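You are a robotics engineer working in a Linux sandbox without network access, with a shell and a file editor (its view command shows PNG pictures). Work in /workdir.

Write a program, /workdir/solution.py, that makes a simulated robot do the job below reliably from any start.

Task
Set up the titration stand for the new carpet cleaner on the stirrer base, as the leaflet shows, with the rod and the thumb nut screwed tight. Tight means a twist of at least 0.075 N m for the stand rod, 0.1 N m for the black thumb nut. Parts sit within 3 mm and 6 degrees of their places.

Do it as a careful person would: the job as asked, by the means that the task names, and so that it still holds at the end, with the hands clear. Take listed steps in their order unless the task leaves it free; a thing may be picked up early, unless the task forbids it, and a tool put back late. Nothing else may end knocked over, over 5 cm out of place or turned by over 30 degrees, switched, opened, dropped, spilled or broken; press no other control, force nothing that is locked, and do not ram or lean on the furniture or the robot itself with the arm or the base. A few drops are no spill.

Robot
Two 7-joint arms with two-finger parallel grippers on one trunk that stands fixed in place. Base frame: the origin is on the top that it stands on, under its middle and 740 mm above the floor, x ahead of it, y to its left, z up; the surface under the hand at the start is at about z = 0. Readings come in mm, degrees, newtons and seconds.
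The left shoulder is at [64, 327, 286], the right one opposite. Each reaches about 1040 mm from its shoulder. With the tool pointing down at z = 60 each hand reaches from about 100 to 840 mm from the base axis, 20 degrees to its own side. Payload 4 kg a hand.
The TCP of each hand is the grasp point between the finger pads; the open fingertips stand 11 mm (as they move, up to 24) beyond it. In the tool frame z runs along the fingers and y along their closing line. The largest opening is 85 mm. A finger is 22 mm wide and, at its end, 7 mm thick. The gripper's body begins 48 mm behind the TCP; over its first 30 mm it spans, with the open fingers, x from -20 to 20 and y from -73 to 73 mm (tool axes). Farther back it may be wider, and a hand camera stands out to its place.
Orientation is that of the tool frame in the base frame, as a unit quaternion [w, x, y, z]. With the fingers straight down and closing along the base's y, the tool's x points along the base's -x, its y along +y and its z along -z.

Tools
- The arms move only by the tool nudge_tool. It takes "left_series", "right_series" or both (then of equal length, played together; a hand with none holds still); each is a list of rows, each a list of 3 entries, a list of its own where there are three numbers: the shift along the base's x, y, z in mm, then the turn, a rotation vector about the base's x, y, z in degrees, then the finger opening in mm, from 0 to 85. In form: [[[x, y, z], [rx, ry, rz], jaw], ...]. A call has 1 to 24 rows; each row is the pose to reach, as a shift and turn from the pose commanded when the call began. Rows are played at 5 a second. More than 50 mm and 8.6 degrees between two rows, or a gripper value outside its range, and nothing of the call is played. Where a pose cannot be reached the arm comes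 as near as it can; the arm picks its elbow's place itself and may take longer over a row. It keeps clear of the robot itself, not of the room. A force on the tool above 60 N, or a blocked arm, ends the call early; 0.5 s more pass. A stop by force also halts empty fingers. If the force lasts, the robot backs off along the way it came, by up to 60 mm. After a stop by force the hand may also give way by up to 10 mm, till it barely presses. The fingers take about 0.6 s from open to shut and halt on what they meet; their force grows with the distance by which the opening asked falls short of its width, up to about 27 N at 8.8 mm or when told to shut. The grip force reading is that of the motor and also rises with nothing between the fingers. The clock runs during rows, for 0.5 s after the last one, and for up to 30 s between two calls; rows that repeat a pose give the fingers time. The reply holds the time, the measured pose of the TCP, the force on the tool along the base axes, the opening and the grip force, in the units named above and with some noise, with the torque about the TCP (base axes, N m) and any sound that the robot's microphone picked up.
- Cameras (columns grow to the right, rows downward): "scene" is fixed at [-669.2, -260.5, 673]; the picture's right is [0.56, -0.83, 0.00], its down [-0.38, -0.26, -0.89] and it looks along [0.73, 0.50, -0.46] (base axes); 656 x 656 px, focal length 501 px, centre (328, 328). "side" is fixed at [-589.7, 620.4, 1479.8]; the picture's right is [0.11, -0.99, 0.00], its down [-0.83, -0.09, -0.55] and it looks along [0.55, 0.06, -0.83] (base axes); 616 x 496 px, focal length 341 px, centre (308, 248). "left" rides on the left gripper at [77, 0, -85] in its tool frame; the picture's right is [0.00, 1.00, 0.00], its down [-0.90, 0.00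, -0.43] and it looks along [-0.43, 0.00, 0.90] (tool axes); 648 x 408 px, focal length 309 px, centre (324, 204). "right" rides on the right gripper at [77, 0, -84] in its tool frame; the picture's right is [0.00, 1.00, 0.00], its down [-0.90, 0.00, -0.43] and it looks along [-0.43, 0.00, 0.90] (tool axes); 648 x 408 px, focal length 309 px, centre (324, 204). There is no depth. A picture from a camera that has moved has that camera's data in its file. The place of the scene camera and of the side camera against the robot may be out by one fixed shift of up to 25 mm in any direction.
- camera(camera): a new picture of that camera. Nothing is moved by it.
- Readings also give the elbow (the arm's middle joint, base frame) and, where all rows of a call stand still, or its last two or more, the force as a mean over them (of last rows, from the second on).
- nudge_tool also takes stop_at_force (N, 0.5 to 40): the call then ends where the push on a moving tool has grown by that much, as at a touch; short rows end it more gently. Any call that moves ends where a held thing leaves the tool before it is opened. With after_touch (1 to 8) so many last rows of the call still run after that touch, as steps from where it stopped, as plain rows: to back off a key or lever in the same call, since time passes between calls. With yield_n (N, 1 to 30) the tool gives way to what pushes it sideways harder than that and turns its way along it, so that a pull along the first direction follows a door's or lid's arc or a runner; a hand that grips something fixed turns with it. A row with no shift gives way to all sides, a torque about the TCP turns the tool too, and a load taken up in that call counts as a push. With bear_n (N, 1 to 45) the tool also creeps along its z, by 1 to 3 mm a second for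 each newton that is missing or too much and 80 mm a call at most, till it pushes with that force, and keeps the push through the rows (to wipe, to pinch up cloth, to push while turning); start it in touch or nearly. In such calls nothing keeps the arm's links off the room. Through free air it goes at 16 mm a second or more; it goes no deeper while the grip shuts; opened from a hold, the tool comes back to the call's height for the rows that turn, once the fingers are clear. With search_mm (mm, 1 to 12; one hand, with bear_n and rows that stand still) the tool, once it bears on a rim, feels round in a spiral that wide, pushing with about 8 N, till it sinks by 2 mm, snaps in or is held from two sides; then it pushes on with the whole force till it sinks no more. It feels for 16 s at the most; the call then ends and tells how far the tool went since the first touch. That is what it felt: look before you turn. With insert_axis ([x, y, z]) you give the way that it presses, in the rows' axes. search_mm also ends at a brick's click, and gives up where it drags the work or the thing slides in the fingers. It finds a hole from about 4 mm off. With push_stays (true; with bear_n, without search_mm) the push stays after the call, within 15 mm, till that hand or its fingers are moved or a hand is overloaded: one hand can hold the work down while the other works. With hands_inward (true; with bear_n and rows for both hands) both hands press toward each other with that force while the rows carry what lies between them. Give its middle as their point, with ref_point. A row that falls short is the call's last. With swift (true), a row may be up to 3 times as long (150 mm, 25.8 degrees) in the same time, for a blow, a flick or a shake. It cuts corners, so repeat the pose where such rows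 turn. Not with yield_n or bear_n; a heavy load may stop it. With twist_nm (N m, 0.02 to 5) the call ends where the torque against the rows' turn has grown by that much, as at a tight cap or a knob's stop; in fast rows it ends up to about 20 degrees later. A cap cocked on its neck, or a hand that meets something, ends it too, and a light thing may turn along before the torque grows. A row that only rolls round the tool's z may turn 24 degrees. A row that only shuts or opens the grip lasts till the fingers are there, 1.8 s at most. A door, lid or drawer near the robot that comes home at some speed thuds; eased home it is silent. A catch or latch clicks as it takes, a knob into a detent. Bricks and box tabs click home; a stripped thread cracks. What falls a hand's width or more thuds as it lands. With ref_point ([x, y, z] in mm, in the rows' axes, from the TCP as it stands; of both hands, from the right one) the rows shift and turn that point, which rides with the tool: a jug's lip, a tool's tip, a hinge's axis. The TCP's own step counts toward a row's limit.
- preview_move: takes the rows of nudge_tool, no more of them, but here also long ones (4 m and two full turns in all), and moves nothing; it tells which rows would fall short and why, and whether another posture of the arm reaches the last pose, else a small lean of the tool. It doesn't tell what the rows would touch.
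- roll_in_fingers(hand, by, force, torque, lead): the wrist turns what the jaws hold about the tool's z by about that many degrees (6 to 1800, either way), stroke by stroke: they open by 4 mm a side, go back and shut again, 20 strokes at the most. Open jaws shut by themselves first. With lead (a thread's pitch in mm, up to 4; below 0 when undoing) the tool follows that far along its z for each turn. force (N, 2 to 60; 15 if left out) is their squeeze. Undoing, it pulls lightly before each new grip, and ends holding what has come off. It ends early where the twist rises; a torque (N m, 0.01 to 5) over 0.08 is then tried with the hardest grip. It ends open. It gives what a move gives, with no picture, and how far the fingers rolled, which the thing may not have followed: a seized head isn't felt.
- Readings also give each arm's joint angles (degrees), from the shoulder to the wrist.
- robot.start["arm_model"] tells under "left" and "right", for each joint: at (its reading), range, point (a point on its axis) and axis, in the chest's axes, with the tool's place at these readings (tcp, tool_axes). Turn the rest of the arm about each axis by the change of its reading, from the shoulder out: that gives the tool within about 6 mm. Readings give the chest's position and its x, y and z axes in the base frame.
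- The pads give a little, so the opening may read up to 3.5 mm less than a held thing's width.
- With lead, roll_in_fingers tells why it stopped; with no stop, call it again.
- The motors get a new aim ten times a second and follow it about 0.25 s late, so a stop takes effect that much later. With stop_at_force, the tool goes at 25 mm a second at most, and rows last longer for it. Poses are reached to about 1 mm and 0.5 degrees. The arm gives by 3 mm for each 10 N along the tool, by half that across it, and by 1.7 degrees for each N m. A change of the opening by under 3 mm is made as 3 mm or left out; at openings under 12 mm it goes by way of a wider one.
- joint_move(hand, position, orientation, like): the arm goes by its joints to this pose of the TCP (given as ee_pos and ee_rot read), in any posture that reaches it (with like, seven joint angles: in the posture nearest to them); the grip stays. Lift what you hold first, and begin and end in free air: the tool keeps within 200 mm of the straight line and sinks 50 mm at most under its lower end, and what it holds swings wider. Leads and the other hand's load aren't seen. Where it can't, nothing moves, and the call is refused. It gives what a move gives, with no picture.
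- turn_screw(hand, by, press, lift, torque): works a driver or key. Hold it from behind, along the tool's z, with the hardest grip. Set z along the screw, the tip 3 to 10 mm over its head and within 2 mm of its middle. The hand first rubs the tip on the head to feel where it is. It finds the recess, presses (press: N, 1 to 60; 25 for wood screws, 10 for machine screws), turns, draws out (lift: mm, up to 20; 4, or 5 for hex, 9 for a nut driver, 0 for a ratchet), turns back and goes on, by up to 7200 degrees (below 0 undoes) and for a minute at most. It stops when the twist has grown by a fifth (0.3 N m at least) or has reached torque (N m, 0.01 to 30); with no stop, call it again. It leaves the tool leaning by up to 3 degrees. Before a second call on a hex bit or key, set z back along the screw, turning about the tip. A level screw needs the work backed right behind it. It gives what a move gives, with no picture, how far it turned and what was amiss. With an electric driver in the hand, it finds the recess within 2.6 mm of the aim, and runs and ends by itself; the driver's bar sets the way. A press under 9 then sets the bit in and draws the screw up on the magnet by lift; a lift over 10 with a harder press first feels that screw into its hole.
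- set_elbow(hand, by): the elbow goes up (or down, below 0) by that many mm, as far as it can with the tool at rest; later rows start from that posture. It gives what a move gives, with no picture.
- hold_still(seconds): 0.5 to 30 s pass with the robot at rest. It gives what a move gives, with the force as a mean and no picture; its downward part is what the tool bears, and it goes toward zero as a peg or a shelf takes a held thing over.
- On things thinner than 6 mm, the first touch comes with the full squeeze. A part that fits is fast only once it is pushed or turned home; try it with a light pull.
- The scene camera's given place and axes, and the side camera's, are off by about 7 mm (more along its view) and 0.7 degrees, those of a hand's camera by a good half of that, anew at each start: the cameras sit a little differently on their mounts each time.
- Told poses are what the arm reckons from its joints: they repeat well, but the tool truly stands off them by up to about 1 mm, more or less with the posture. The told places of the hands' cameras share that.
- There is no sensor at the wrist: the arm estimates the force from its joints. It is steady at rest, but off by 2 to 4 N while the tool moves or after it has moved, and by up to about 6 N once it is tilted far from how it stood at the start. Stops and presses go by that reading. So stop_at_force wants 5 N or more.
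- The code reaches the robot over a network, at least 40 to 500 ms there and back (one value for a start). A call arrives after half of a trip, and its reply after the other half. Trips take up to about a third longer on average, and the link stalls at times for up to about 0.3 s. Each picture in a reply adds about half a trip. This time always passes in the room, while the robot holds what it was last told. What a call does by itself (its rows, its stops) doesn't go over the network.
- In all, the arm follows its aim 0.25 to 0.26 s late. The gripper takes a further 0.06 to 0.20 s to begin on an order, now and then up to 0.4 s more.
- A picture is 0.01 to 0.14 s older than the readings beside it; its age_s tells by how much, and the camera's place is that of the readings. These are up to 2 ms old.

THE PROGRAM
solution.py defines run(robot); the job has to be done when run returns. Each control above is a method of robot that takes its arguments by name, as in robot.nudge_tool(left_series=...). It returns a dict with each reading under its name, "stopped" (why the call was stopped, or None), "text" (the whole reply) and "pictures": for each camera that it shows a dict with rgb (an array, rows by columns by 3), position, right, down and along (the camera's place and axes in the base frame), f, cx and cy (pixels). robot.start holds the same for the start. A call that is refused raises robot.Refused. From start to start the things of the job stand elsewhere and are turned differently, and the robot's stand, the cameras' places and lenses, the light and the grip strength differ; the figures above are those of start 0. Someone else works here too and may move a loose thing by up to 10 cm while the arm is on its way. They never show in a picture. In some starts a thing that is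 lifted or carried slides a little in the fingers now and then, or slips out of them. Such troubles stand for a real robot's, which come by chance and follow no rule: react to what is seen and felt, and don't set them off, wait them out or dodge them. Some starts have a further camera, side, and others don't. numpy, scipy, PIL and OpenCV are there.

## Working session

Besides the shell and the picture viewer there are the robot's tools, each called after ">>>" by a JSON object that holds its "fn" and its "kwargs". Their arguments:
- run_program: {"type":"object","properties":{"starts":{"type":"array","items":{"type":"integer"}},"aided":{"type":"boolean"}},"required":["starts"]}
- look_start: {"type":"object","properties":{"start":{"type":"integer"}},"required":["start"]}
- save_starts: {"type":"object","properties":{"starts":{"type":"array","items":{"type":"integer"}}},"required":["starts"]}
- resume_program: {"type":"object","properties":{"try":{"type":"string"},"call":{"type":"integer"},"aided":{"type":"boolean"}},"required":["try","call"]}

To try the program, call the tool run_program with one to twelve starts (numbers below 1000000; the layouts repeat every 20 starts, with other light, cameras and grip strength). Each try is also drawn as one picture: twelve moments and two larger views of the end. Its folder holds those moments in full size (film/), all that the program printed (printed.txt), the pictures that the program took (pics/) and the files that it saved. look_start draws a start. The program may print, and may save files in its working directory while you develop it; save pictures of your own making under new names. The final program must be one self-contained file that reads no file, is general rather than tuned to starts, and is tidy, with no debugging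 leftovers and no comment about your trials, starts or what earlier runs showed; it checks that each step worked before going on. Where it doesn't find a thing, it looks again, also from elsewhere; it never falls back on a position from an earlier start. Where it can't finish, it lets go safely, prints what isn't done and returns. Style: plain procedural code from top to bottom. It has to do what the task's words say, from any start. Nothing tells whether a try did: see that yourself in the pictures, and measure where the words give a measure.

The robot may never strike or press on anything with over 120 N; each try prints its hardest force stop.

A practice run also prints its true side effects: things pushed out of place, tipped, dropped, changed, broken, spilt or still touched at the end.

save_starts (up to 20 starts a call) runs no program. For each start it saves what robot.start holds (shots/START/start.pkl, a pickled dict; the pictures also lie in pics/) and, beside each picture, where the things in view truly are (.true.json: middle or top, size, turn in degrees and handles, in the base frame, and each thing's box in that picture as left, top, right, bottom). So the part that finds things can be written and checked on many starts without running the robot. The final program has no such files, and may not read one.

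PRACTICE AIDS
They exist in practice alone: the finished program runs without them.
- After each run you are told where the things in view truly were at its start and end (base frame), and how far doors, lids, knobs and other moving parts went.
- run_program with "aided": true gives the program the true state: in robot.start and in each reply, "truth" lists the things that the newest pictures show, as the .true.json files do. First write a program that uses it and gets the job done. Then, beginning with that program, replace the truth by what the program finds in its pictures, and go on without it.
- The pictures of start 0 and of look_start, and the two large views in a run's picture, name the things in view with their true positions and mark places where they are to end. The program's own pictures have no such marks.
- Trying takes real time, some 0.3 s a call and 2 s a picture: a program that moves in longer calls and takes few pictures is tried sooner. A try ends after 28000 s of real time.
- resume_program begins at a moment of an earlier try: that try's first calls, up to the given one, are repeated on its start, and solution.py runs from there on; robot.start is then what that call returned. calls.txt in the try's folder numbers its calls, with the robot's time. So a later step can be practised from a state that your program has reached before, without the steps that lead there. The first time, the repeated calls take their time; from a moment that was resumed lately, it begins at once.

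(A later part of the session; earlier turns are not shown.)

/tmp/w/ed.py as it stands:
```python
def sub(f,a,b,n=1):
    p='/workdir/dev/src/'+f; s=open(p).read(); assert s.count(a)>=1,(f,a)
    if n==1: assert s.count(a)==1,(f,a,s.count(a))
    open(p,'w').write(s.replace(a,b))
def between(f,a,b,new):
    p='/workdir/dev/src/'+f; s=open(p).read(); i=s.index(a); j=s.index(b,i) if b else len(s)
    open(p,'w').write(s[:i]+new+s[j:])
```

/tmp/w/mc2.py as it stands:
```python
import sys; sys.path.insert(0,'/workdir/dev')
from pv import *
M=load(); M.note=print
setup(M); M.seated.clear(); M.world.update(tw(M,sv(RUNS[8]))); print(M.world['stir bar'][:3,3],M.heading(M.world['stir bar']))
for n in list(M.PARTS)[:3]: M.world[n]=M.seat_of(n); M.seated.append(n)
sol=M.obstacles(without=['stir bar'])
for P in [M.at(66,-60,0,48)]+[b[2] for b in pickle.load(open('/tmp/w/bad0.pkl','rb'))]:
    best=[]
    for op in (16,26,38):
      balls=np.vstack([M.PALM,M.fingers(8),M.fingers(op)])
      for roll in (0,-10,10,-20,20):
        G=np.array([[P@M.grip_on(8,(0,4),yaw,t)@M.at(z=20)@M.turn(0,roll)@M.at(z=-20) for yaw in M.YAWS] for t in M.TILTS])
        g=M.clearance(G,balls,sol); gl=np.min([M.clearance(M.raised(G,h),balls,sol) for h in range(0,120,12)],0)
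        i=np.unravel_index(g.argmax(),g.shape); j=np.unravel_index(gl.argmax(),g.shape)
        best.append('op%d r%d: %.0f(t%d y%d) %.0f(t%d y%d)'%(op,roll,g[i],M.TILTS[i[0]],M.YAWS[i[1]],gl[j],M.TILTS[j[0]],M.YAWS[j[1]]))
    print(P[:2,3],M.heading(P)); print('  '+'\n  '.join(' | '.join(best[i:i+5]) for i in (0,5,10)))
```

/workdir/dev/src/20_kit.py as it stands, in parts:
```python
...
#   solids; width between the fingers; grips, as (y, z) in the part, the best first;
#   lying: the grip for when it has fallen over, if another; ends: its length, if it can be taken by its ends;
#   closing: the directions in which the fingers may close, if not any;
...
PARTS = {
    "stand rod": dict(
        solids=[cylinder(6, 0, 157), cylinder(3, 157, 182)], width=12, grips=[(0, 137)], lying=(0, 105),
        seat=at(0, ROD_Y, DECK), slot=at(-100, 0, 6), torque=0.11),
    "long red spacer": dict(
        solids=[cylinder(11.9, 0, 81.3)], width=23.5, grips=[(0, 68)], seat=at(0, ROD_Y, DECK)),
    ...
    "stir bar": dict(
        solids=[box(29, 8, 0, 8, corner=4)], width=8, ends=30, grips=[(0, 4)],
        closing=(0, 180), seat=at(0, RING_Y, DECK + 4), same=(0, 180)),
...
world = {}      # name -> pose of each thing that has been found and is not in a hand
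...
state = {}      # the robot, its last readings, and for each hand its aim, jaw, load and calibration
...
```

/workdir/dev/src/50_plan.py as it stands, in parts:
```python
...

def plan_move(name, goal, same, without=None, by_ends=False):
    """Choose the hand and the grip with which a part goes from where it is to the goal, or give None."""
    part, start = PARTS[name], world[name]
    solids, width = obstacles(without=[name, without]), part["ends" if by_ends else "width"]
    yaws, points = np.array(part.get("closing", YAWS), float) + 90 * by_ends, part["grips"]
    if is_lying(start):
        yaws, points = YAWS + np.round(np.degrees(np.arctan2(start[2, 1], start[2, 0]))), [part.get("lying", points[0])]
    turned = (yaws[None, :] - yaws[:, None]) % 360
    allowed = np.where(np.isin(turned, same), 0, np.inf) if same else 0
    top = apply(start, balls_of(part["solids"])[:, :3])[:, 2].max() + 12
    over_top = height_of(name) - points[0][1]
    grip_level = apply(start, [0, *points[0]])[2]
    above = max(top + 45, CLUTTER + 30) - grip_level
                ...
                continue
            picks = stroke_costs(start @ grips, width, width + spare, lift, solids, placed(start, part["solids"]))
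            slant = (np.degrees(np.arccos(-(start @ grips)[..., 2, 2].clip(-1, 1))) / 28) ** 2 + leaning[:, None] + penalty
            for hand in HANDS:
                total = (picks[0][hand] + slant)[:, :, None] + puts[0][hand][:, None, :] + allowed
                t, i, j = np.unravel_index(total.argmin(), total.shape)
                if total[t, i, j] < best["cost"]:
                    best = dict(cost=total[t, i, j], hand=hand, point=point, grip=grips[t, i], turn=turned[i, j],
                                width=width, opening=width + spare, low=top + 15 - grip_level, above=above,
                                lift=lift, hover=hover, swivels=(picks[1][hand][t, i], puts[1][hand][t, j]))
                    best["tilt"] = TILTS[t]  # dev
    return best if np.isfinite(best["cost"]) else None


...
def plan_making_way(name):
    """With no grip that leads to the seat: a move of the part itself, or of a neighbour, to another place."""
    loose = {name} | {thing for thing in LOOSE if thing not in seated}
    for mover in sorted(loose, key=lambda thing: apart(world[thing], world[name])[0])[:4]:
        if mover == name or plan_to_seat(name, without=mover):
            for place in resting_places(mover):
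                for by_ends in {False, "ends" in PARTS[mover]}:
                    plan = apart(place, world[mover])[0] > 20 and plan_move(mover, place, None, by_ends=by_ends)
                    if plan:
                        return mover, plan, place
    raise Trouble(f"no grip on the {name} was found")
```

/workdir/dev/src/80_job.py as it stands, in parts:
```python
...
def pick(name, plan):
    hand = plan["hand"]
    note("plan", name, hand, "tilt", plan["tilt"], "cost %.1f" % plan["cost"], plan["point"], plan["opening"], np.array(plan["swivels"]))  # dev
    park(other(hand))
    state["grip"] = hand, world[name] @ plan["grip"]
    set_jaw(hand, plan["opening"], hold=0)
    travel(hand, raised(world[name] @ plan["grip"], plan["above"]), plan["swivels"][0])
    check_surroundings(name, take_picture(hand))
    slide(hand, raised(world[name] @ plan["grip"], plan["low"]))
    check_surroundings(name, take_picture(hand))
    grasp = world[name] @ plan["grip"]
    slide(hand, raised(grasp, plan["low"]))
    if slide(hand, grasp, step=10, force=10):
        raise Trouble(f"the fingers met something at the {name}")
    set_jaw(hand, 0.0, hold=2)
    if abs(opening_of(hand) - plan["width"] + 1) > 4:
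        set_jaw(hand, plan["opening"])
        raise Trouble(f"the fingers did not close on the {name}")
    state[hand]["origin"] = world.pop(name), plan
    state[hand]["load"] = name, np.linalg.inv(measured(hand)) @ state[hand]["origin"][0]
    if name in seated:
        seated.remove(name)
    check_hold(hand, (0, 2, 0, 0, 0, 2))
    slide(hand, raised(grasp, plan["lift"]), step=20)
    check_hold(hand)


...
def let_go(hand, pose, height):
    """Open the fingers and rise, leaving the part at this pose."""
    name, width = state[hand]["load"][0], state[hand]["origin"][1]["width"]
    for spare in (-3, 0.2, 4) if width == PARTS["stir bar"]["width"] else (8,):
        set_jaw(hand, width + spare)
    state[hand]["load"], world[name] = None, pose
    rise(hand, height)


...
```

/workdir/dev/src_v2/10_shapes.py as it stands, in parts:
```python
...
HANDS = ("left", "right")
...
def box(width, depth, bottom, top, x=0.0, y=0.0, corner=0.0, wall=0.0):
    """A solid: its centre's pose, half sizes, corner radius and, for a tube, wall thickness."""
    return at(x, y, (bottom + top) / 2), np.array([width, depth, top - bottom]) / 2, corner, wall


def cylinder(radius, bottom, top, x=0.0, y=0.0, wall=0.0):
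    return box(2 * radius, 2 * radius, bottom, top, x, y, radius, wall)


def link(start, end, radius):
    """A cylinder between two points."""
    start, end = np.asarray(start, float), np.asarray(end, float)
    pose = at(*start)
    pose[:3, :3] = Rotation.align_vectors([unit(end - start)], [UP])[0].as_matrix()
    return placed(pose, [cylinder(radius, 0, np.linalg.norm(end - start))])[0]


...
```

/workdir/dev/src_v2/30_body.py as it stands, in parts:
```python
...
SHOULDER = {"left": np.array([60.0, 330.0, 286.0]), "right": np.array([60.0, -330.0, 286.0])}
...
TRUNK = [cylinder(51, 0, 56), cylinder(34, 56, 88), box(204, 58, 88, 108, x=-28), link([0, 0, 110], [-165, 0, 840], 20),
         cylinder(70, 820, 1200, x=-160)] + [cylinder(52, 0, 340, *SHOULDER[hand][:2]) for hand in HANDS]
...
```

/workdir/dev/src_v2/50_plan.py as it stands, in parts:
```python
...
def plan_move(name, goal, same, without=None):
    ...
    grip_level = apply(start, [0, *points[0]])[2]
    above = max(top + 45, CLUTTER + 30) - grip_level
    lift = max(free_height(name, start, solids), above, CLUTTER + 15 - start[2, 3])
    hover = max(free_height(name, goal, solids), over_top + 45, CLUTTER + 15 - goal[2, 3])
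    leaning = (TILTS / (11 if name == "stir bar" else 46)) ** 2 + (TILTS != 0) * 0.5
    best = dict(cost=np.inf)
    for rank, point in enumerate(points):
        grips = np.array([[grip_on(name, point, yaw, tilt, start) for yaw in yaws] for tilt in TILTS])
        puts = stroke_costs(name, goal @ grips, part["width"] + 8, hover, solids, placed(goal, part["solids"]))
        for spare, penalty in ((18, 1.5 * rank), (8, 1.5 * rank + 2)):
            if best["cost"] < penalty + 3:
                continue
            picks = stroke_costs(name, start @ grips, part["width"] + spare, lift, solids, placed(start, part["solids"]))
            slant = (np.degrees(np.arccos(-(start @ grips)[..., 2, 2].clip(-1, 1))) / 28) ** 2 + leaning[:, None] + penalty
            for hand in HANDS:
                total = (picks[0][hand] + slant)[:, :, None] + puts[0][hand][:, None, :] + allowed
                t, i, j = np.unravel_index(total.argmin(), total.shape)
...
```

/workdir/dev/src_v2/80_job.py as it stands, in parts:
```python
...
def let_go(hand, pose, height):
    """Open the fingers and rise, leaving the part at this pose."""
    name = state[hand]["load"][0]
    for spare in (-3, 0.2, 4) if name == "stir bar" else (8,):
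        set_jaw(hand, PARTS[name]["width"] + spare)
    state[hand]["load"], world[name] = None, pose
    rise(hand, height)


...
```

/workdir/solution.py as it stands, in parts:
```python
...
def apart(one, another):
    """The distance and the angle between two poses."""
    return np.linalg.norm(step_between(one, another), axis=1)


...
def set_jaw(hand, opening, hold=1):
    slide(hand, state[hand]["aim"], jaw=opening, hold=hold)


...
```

View /workdir/dev/m.png

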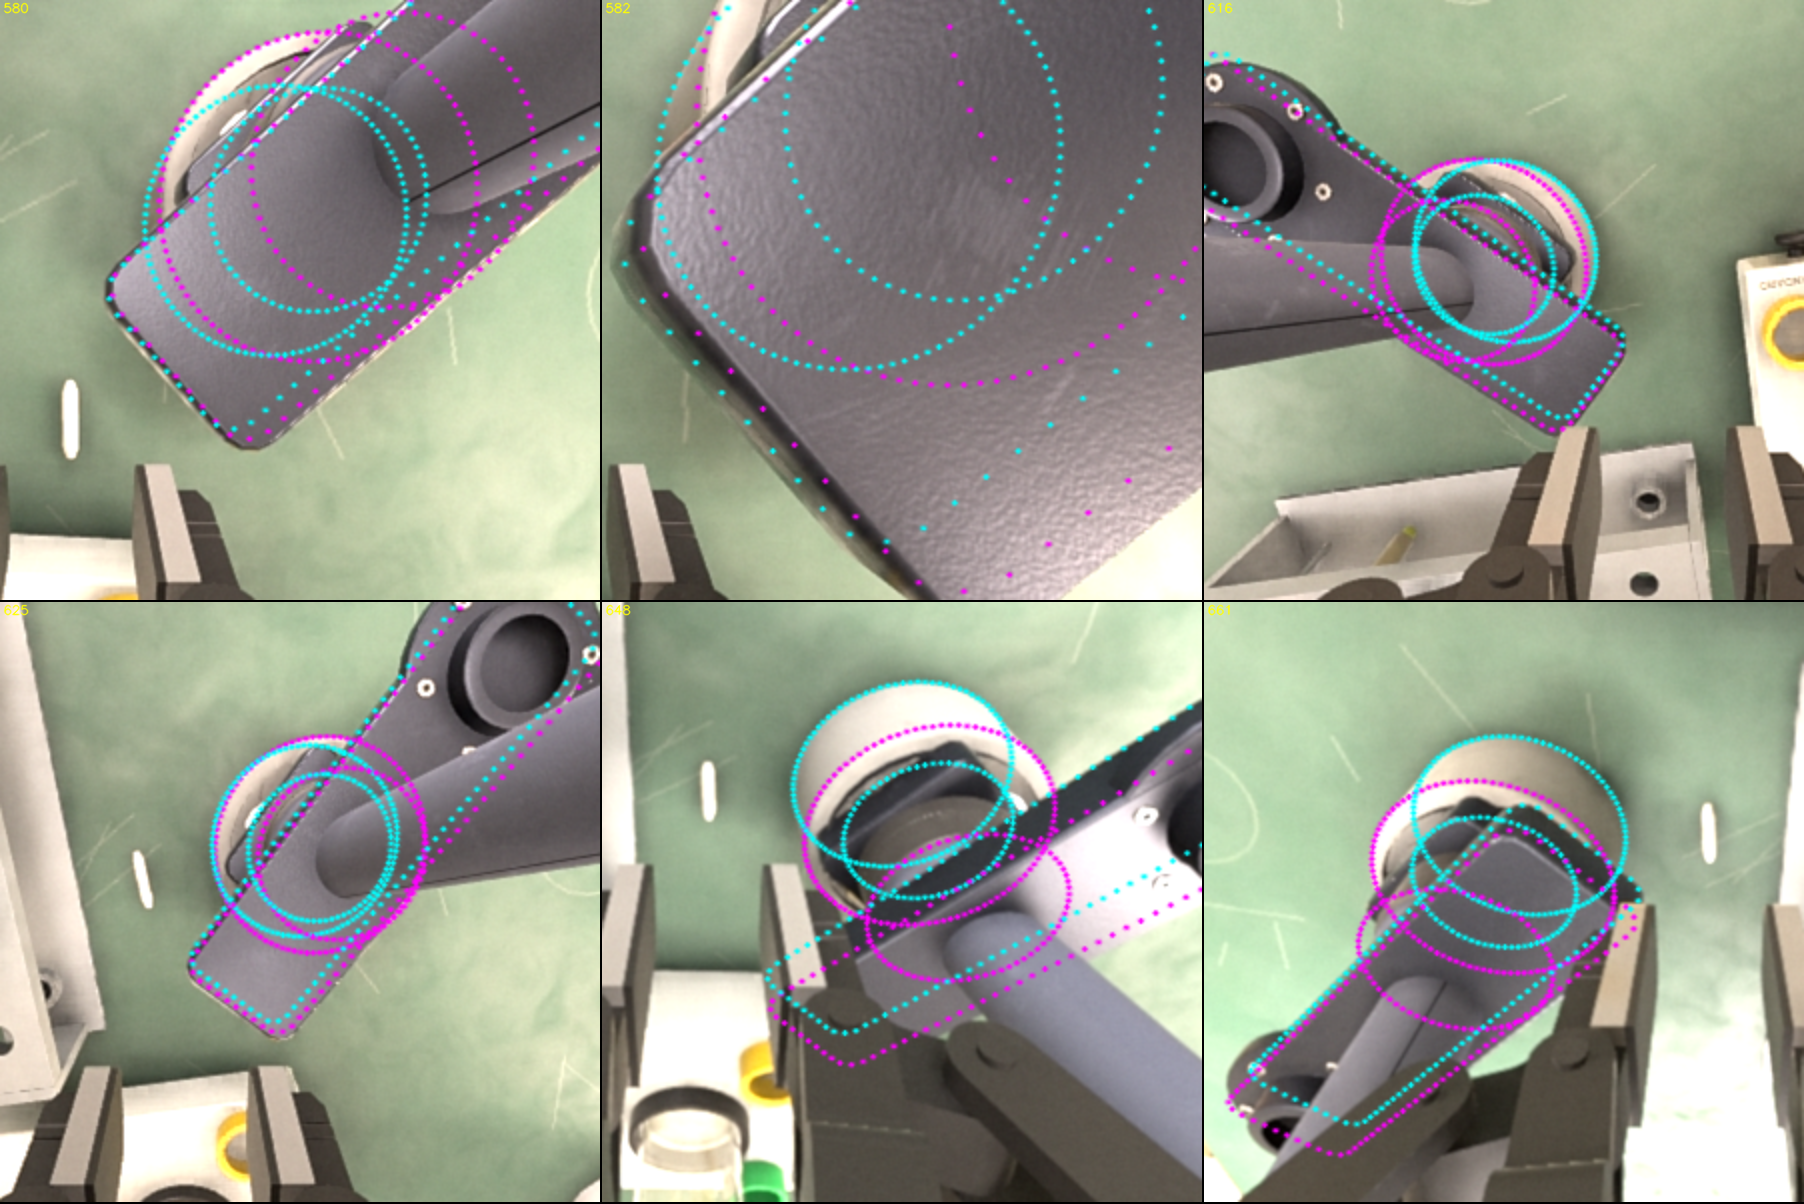

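```bash
cd /workdir; python3 - <<'E'
import sys; sys.path.insert(0,'/tmp/w')
from ed import *
between('30_body.py','TRUNK = ','PALM = ','''TRUNK = [cylinder(50.5, 0, 46), box(68, 68, 46, 88, corner=8), box(204, 54, 88, 105, x=-28, corner=7),
         link([0, 0, 110], [-165, 0, 840], 20), cylinder(70, 820, 1200, x=-160)]
TRUNK += [cylinder(52, 0, 340, *SHOULDER[hand][:2]) for hand in HANDS]
''')
E
python3 /tmp/w/mc2.py | cut -c1-200
```

```text
[108.   3.   0.] 48.00000000000001
[ 66. -60.] 48.00000000000001
  op16 r0: -1(t-72 y165) -1(t-72 y165) | op16 r-10: -2(t84 y330) -2(t84 y330) | op16 r10: -2(t-84 y150) -2(t-84 y150) | op16 r-20: -2(t6 y90) -2(t6 y90) | op16 r20: 1(t-6 y270) 1(t-6 y270)
  op26 r0: -2(t-72 y165) -2(t-72 y165) | op26 r-10: -2(t6 y105) -4(t6 y105) | op26 r10: -5(t-12 y285) -5(t-12 y285) | op26 r-20: -2(t6 y90) -2(t6 y90) | op26 r20: 1(t-6 y270) 1(t-6 y270)
  op38 r0: -4(t6 y225) -4(t6 y225) | op38 r-10: -2(t6 y105) -4(t6 y105) | op38 r10: -5(t-12 y285) -5(t-12 y285) | op38 r-20: -2(t6 y90) -2(t6 y90) | op38 r20: 1(t-6 y270) 1(t-6 y270)
[ 65.71 -49.28] 51.58639913805292
  op16 r0: -1(t0 y225) -1(t0 y225) | op16 r-10: -4(t6 y90) -4(t6 y90) | op16 r10: -2(t-12 y270) -2(t-12 y270) | op16 r-20: 3(t18 y120) -2(t6 y75) | op16 r20: 1(t-6 y255) 1(t-6 y255)
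  op26 r0: -1(t0 y225) -1(t0 y225) | op26 r-10: -4(t6 y90) -4(t6 y90) | op26 r10: -2(t-12 y270) -2(t-12 y270) | op26 r-20: 1(t18 y120) -2(t6 y75) | op26 r20: 1(t-6 y255) 1(t-6 y255)
  op38 r0: -1(t0 y225) -1(t0 y225) | op38 r-10: -4(t6 y90) -4(t6 y90) | op38 r10: -2(t-12 y270) -2(t-12 y270) | op38 r-20: -0(t18 y120) -2(t6 y75) | op38 r20: 1(t-6 y255) 1(t-6 y255)
[ 55.01 -66.51] 21.020176991732487
  op16 r0: -1(t84 y0) -1(t84 y0) | op16 r-10: 6(t72 y0) 6(t72 y0) | op16 r10: 6(t-72 y180) 6(t-72 y180) | op16 r-20: 6(t-72 y210) 6(t-72 y210) | op16 r20: 6(t72 y30) 6(t72 y30)
  op26 r0: -3(t0 y255) -3(t0 y255) | op26 r-10: 2(t72 y0) 2(t72 y0) | op26 r10: 2(t-72 y180) 2(t-72 y180) | op26 r-20: 4(t-72 y210) 4(t-72 y210) | op26 r20: 4(t72 y30) 4(t72 y30)
  op38 r0: -3(t0 y255) -3(t0 y255) | op38 r-10: -2(t72 y0) -2(t72 y0) | op38 r10: -2(t-72 y180) -2(t-72 y180) | op38 r-20: -0(t-72 y210) -0(t-72 y210) | op38 r20: -0(t72 y30) -0(t72 y30)
[ 63.89 -64.18] 19.90634550410351
  op16 r0: -4(t6 y255) -4(t6 y255) | op16 r-10: 3(t72 y0) 3(t72 y0) | op16 r10: 3(t-72 y180) 3(t-72 y180) | op16 r-20: 3(t-72 y210) 3(t-72 y210) | op16 r20: 3(t72 y30) 3(t72 y30)
  op26 r0: -4(t6 y255) -4(t6 y255) | op26 r-10: -1(t72 y0) -1(t72 y0) | op26 r10: -1(t-72 y180) -1(t-72 y180) | op26 r-20: 0(t-72 y210) 0(t-72 y210) | op26 r20: 0(t72 y30) 0(t72 y30)
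  op38 r0: -4(t6 y255) -4(t6 y255) | op38 r-10: -4(t12 y135) -4(t12 y135) | op38 r10: -4(t-6 y75) -4(t-6 y75) | op38 r-20: -2(t6 y120) -2(t6 y120) | op38 r20: -1(t-6 y300) -1(t-6 y300)
```

```bash
cd /workdir; python3 - <<'E'
import sys; sys.path.insert(0,'/tmp/w')
from ed import *
sub('50_plan.py',', by_ends=False):','):')
sub('50_plan.py','part["ends" if by_ends else "width"]','part["width"]')
sub('50_plan.py',' + 90 * by_ends','')
sub('50_plan.py','''                for by_ends in {False, "ends" in PARTS[mover]}:
                    plan = apart(place, world[mover])[0] > 20 and plan_move(mover, place, None, by_ends=by_ends)
                    if plan:
                        return mover, plan, place
''','''                plan = apart(place, world[mover])[0] > 20 and plan_move(mover, place, None)
                if plan:
                    return mover, plan, place
''')
sub('50_plan.py','''                                width=width, opening=width + spare, low=top + 15 - grip_level, above=above,
                                lift=lift, hover=hover,''','''                                opening=width + spare, low=top + 15 - grip_level, above=above, lift=lift,
                                hover=hover,''')
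sub('20_kit.py',' ends=30,','')
sub('20_kit.py',' ends: its length, if it can be taken by its ends;','')
sub('80_job.py','''- plan["width"] + 1) > 4''','''- PARTS[name]["width"] + 1) > 4''')
sub('80_job.py','''    name, width = state[hand]["load"][0], state[hand]["origin"][1]["width"]
    for spare in (-3, 0.2, 4) if width == PARTS["stir bar"]["width"] else (8,):
        set_jaw(hand, width + spare)
''','''    name = state[hand]["load"][0]
    for spare in (-3, 0.2, 4) if name == "stir bar" else (8,):
        set_jaw(hand, PARTS[name]["width"] + spare)
''')
E
sh dev/build.sh; grep -n "by_ends\|\"ends\"" solution.py; python3 /tmp/t9.py 0 | cut -c1-230 | head -5
```

```text
1689 /workdir/solution.py
0 rod:l2/0 spac:l6/-24 beak:r2/-6 bar:r7/0 head:l3/-12y26 prob:l3/-12 elec:l3/0 spac:r4/0 bure:l1/0 arm:l2/0 nut:l10/-6 funn:l2/0 vial:l3/12 vial:l3/12 6s
2 rod:r2/0 spac:r7/36 beak:l2/0 bar:r7/0 head:r3/-12y26 prob:r2/0 elec:r2/0 spac:l5/0 bure:r1/0 arm:r2/0 nut:l4/0 funn:r2/0 vial:l2/12 vial:r3/0 5s
4 rod:l2/0 spac:r6/-24 beak:l1/0 bar:r9/0 head:l2/-12y26 prob:l3/-12 elec:l3/0 spac:l4/0 bure:l1/0 arm:r2/-12 nut:r4/0 funn:l2/0 vial:l3/12 vial:l3/12 6s
6 rod:l2/0 spac:l6/-24 beak:l2/0 bar:l7/0 head:l3/-12y26 prob:l2/0 elec:l2/0 spac:l4/0 bure:l1/0 arm:l4/18 nut:l4/0 funn:l2/0 vial:l3/0 vial:l3/12 6s
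8 rod:l2/0 spac:r6/-24 beak:r2/0 [WAY stir bar 13] bar:r7/0 head:l3/-12y26 prob:l3/-12 elec:l3/0 spac:r4/0 bure:l1/0 arm:l2/0 nut:l4/0 funn:l2/0 vial:l3/12 vial:r3/18 6s
```

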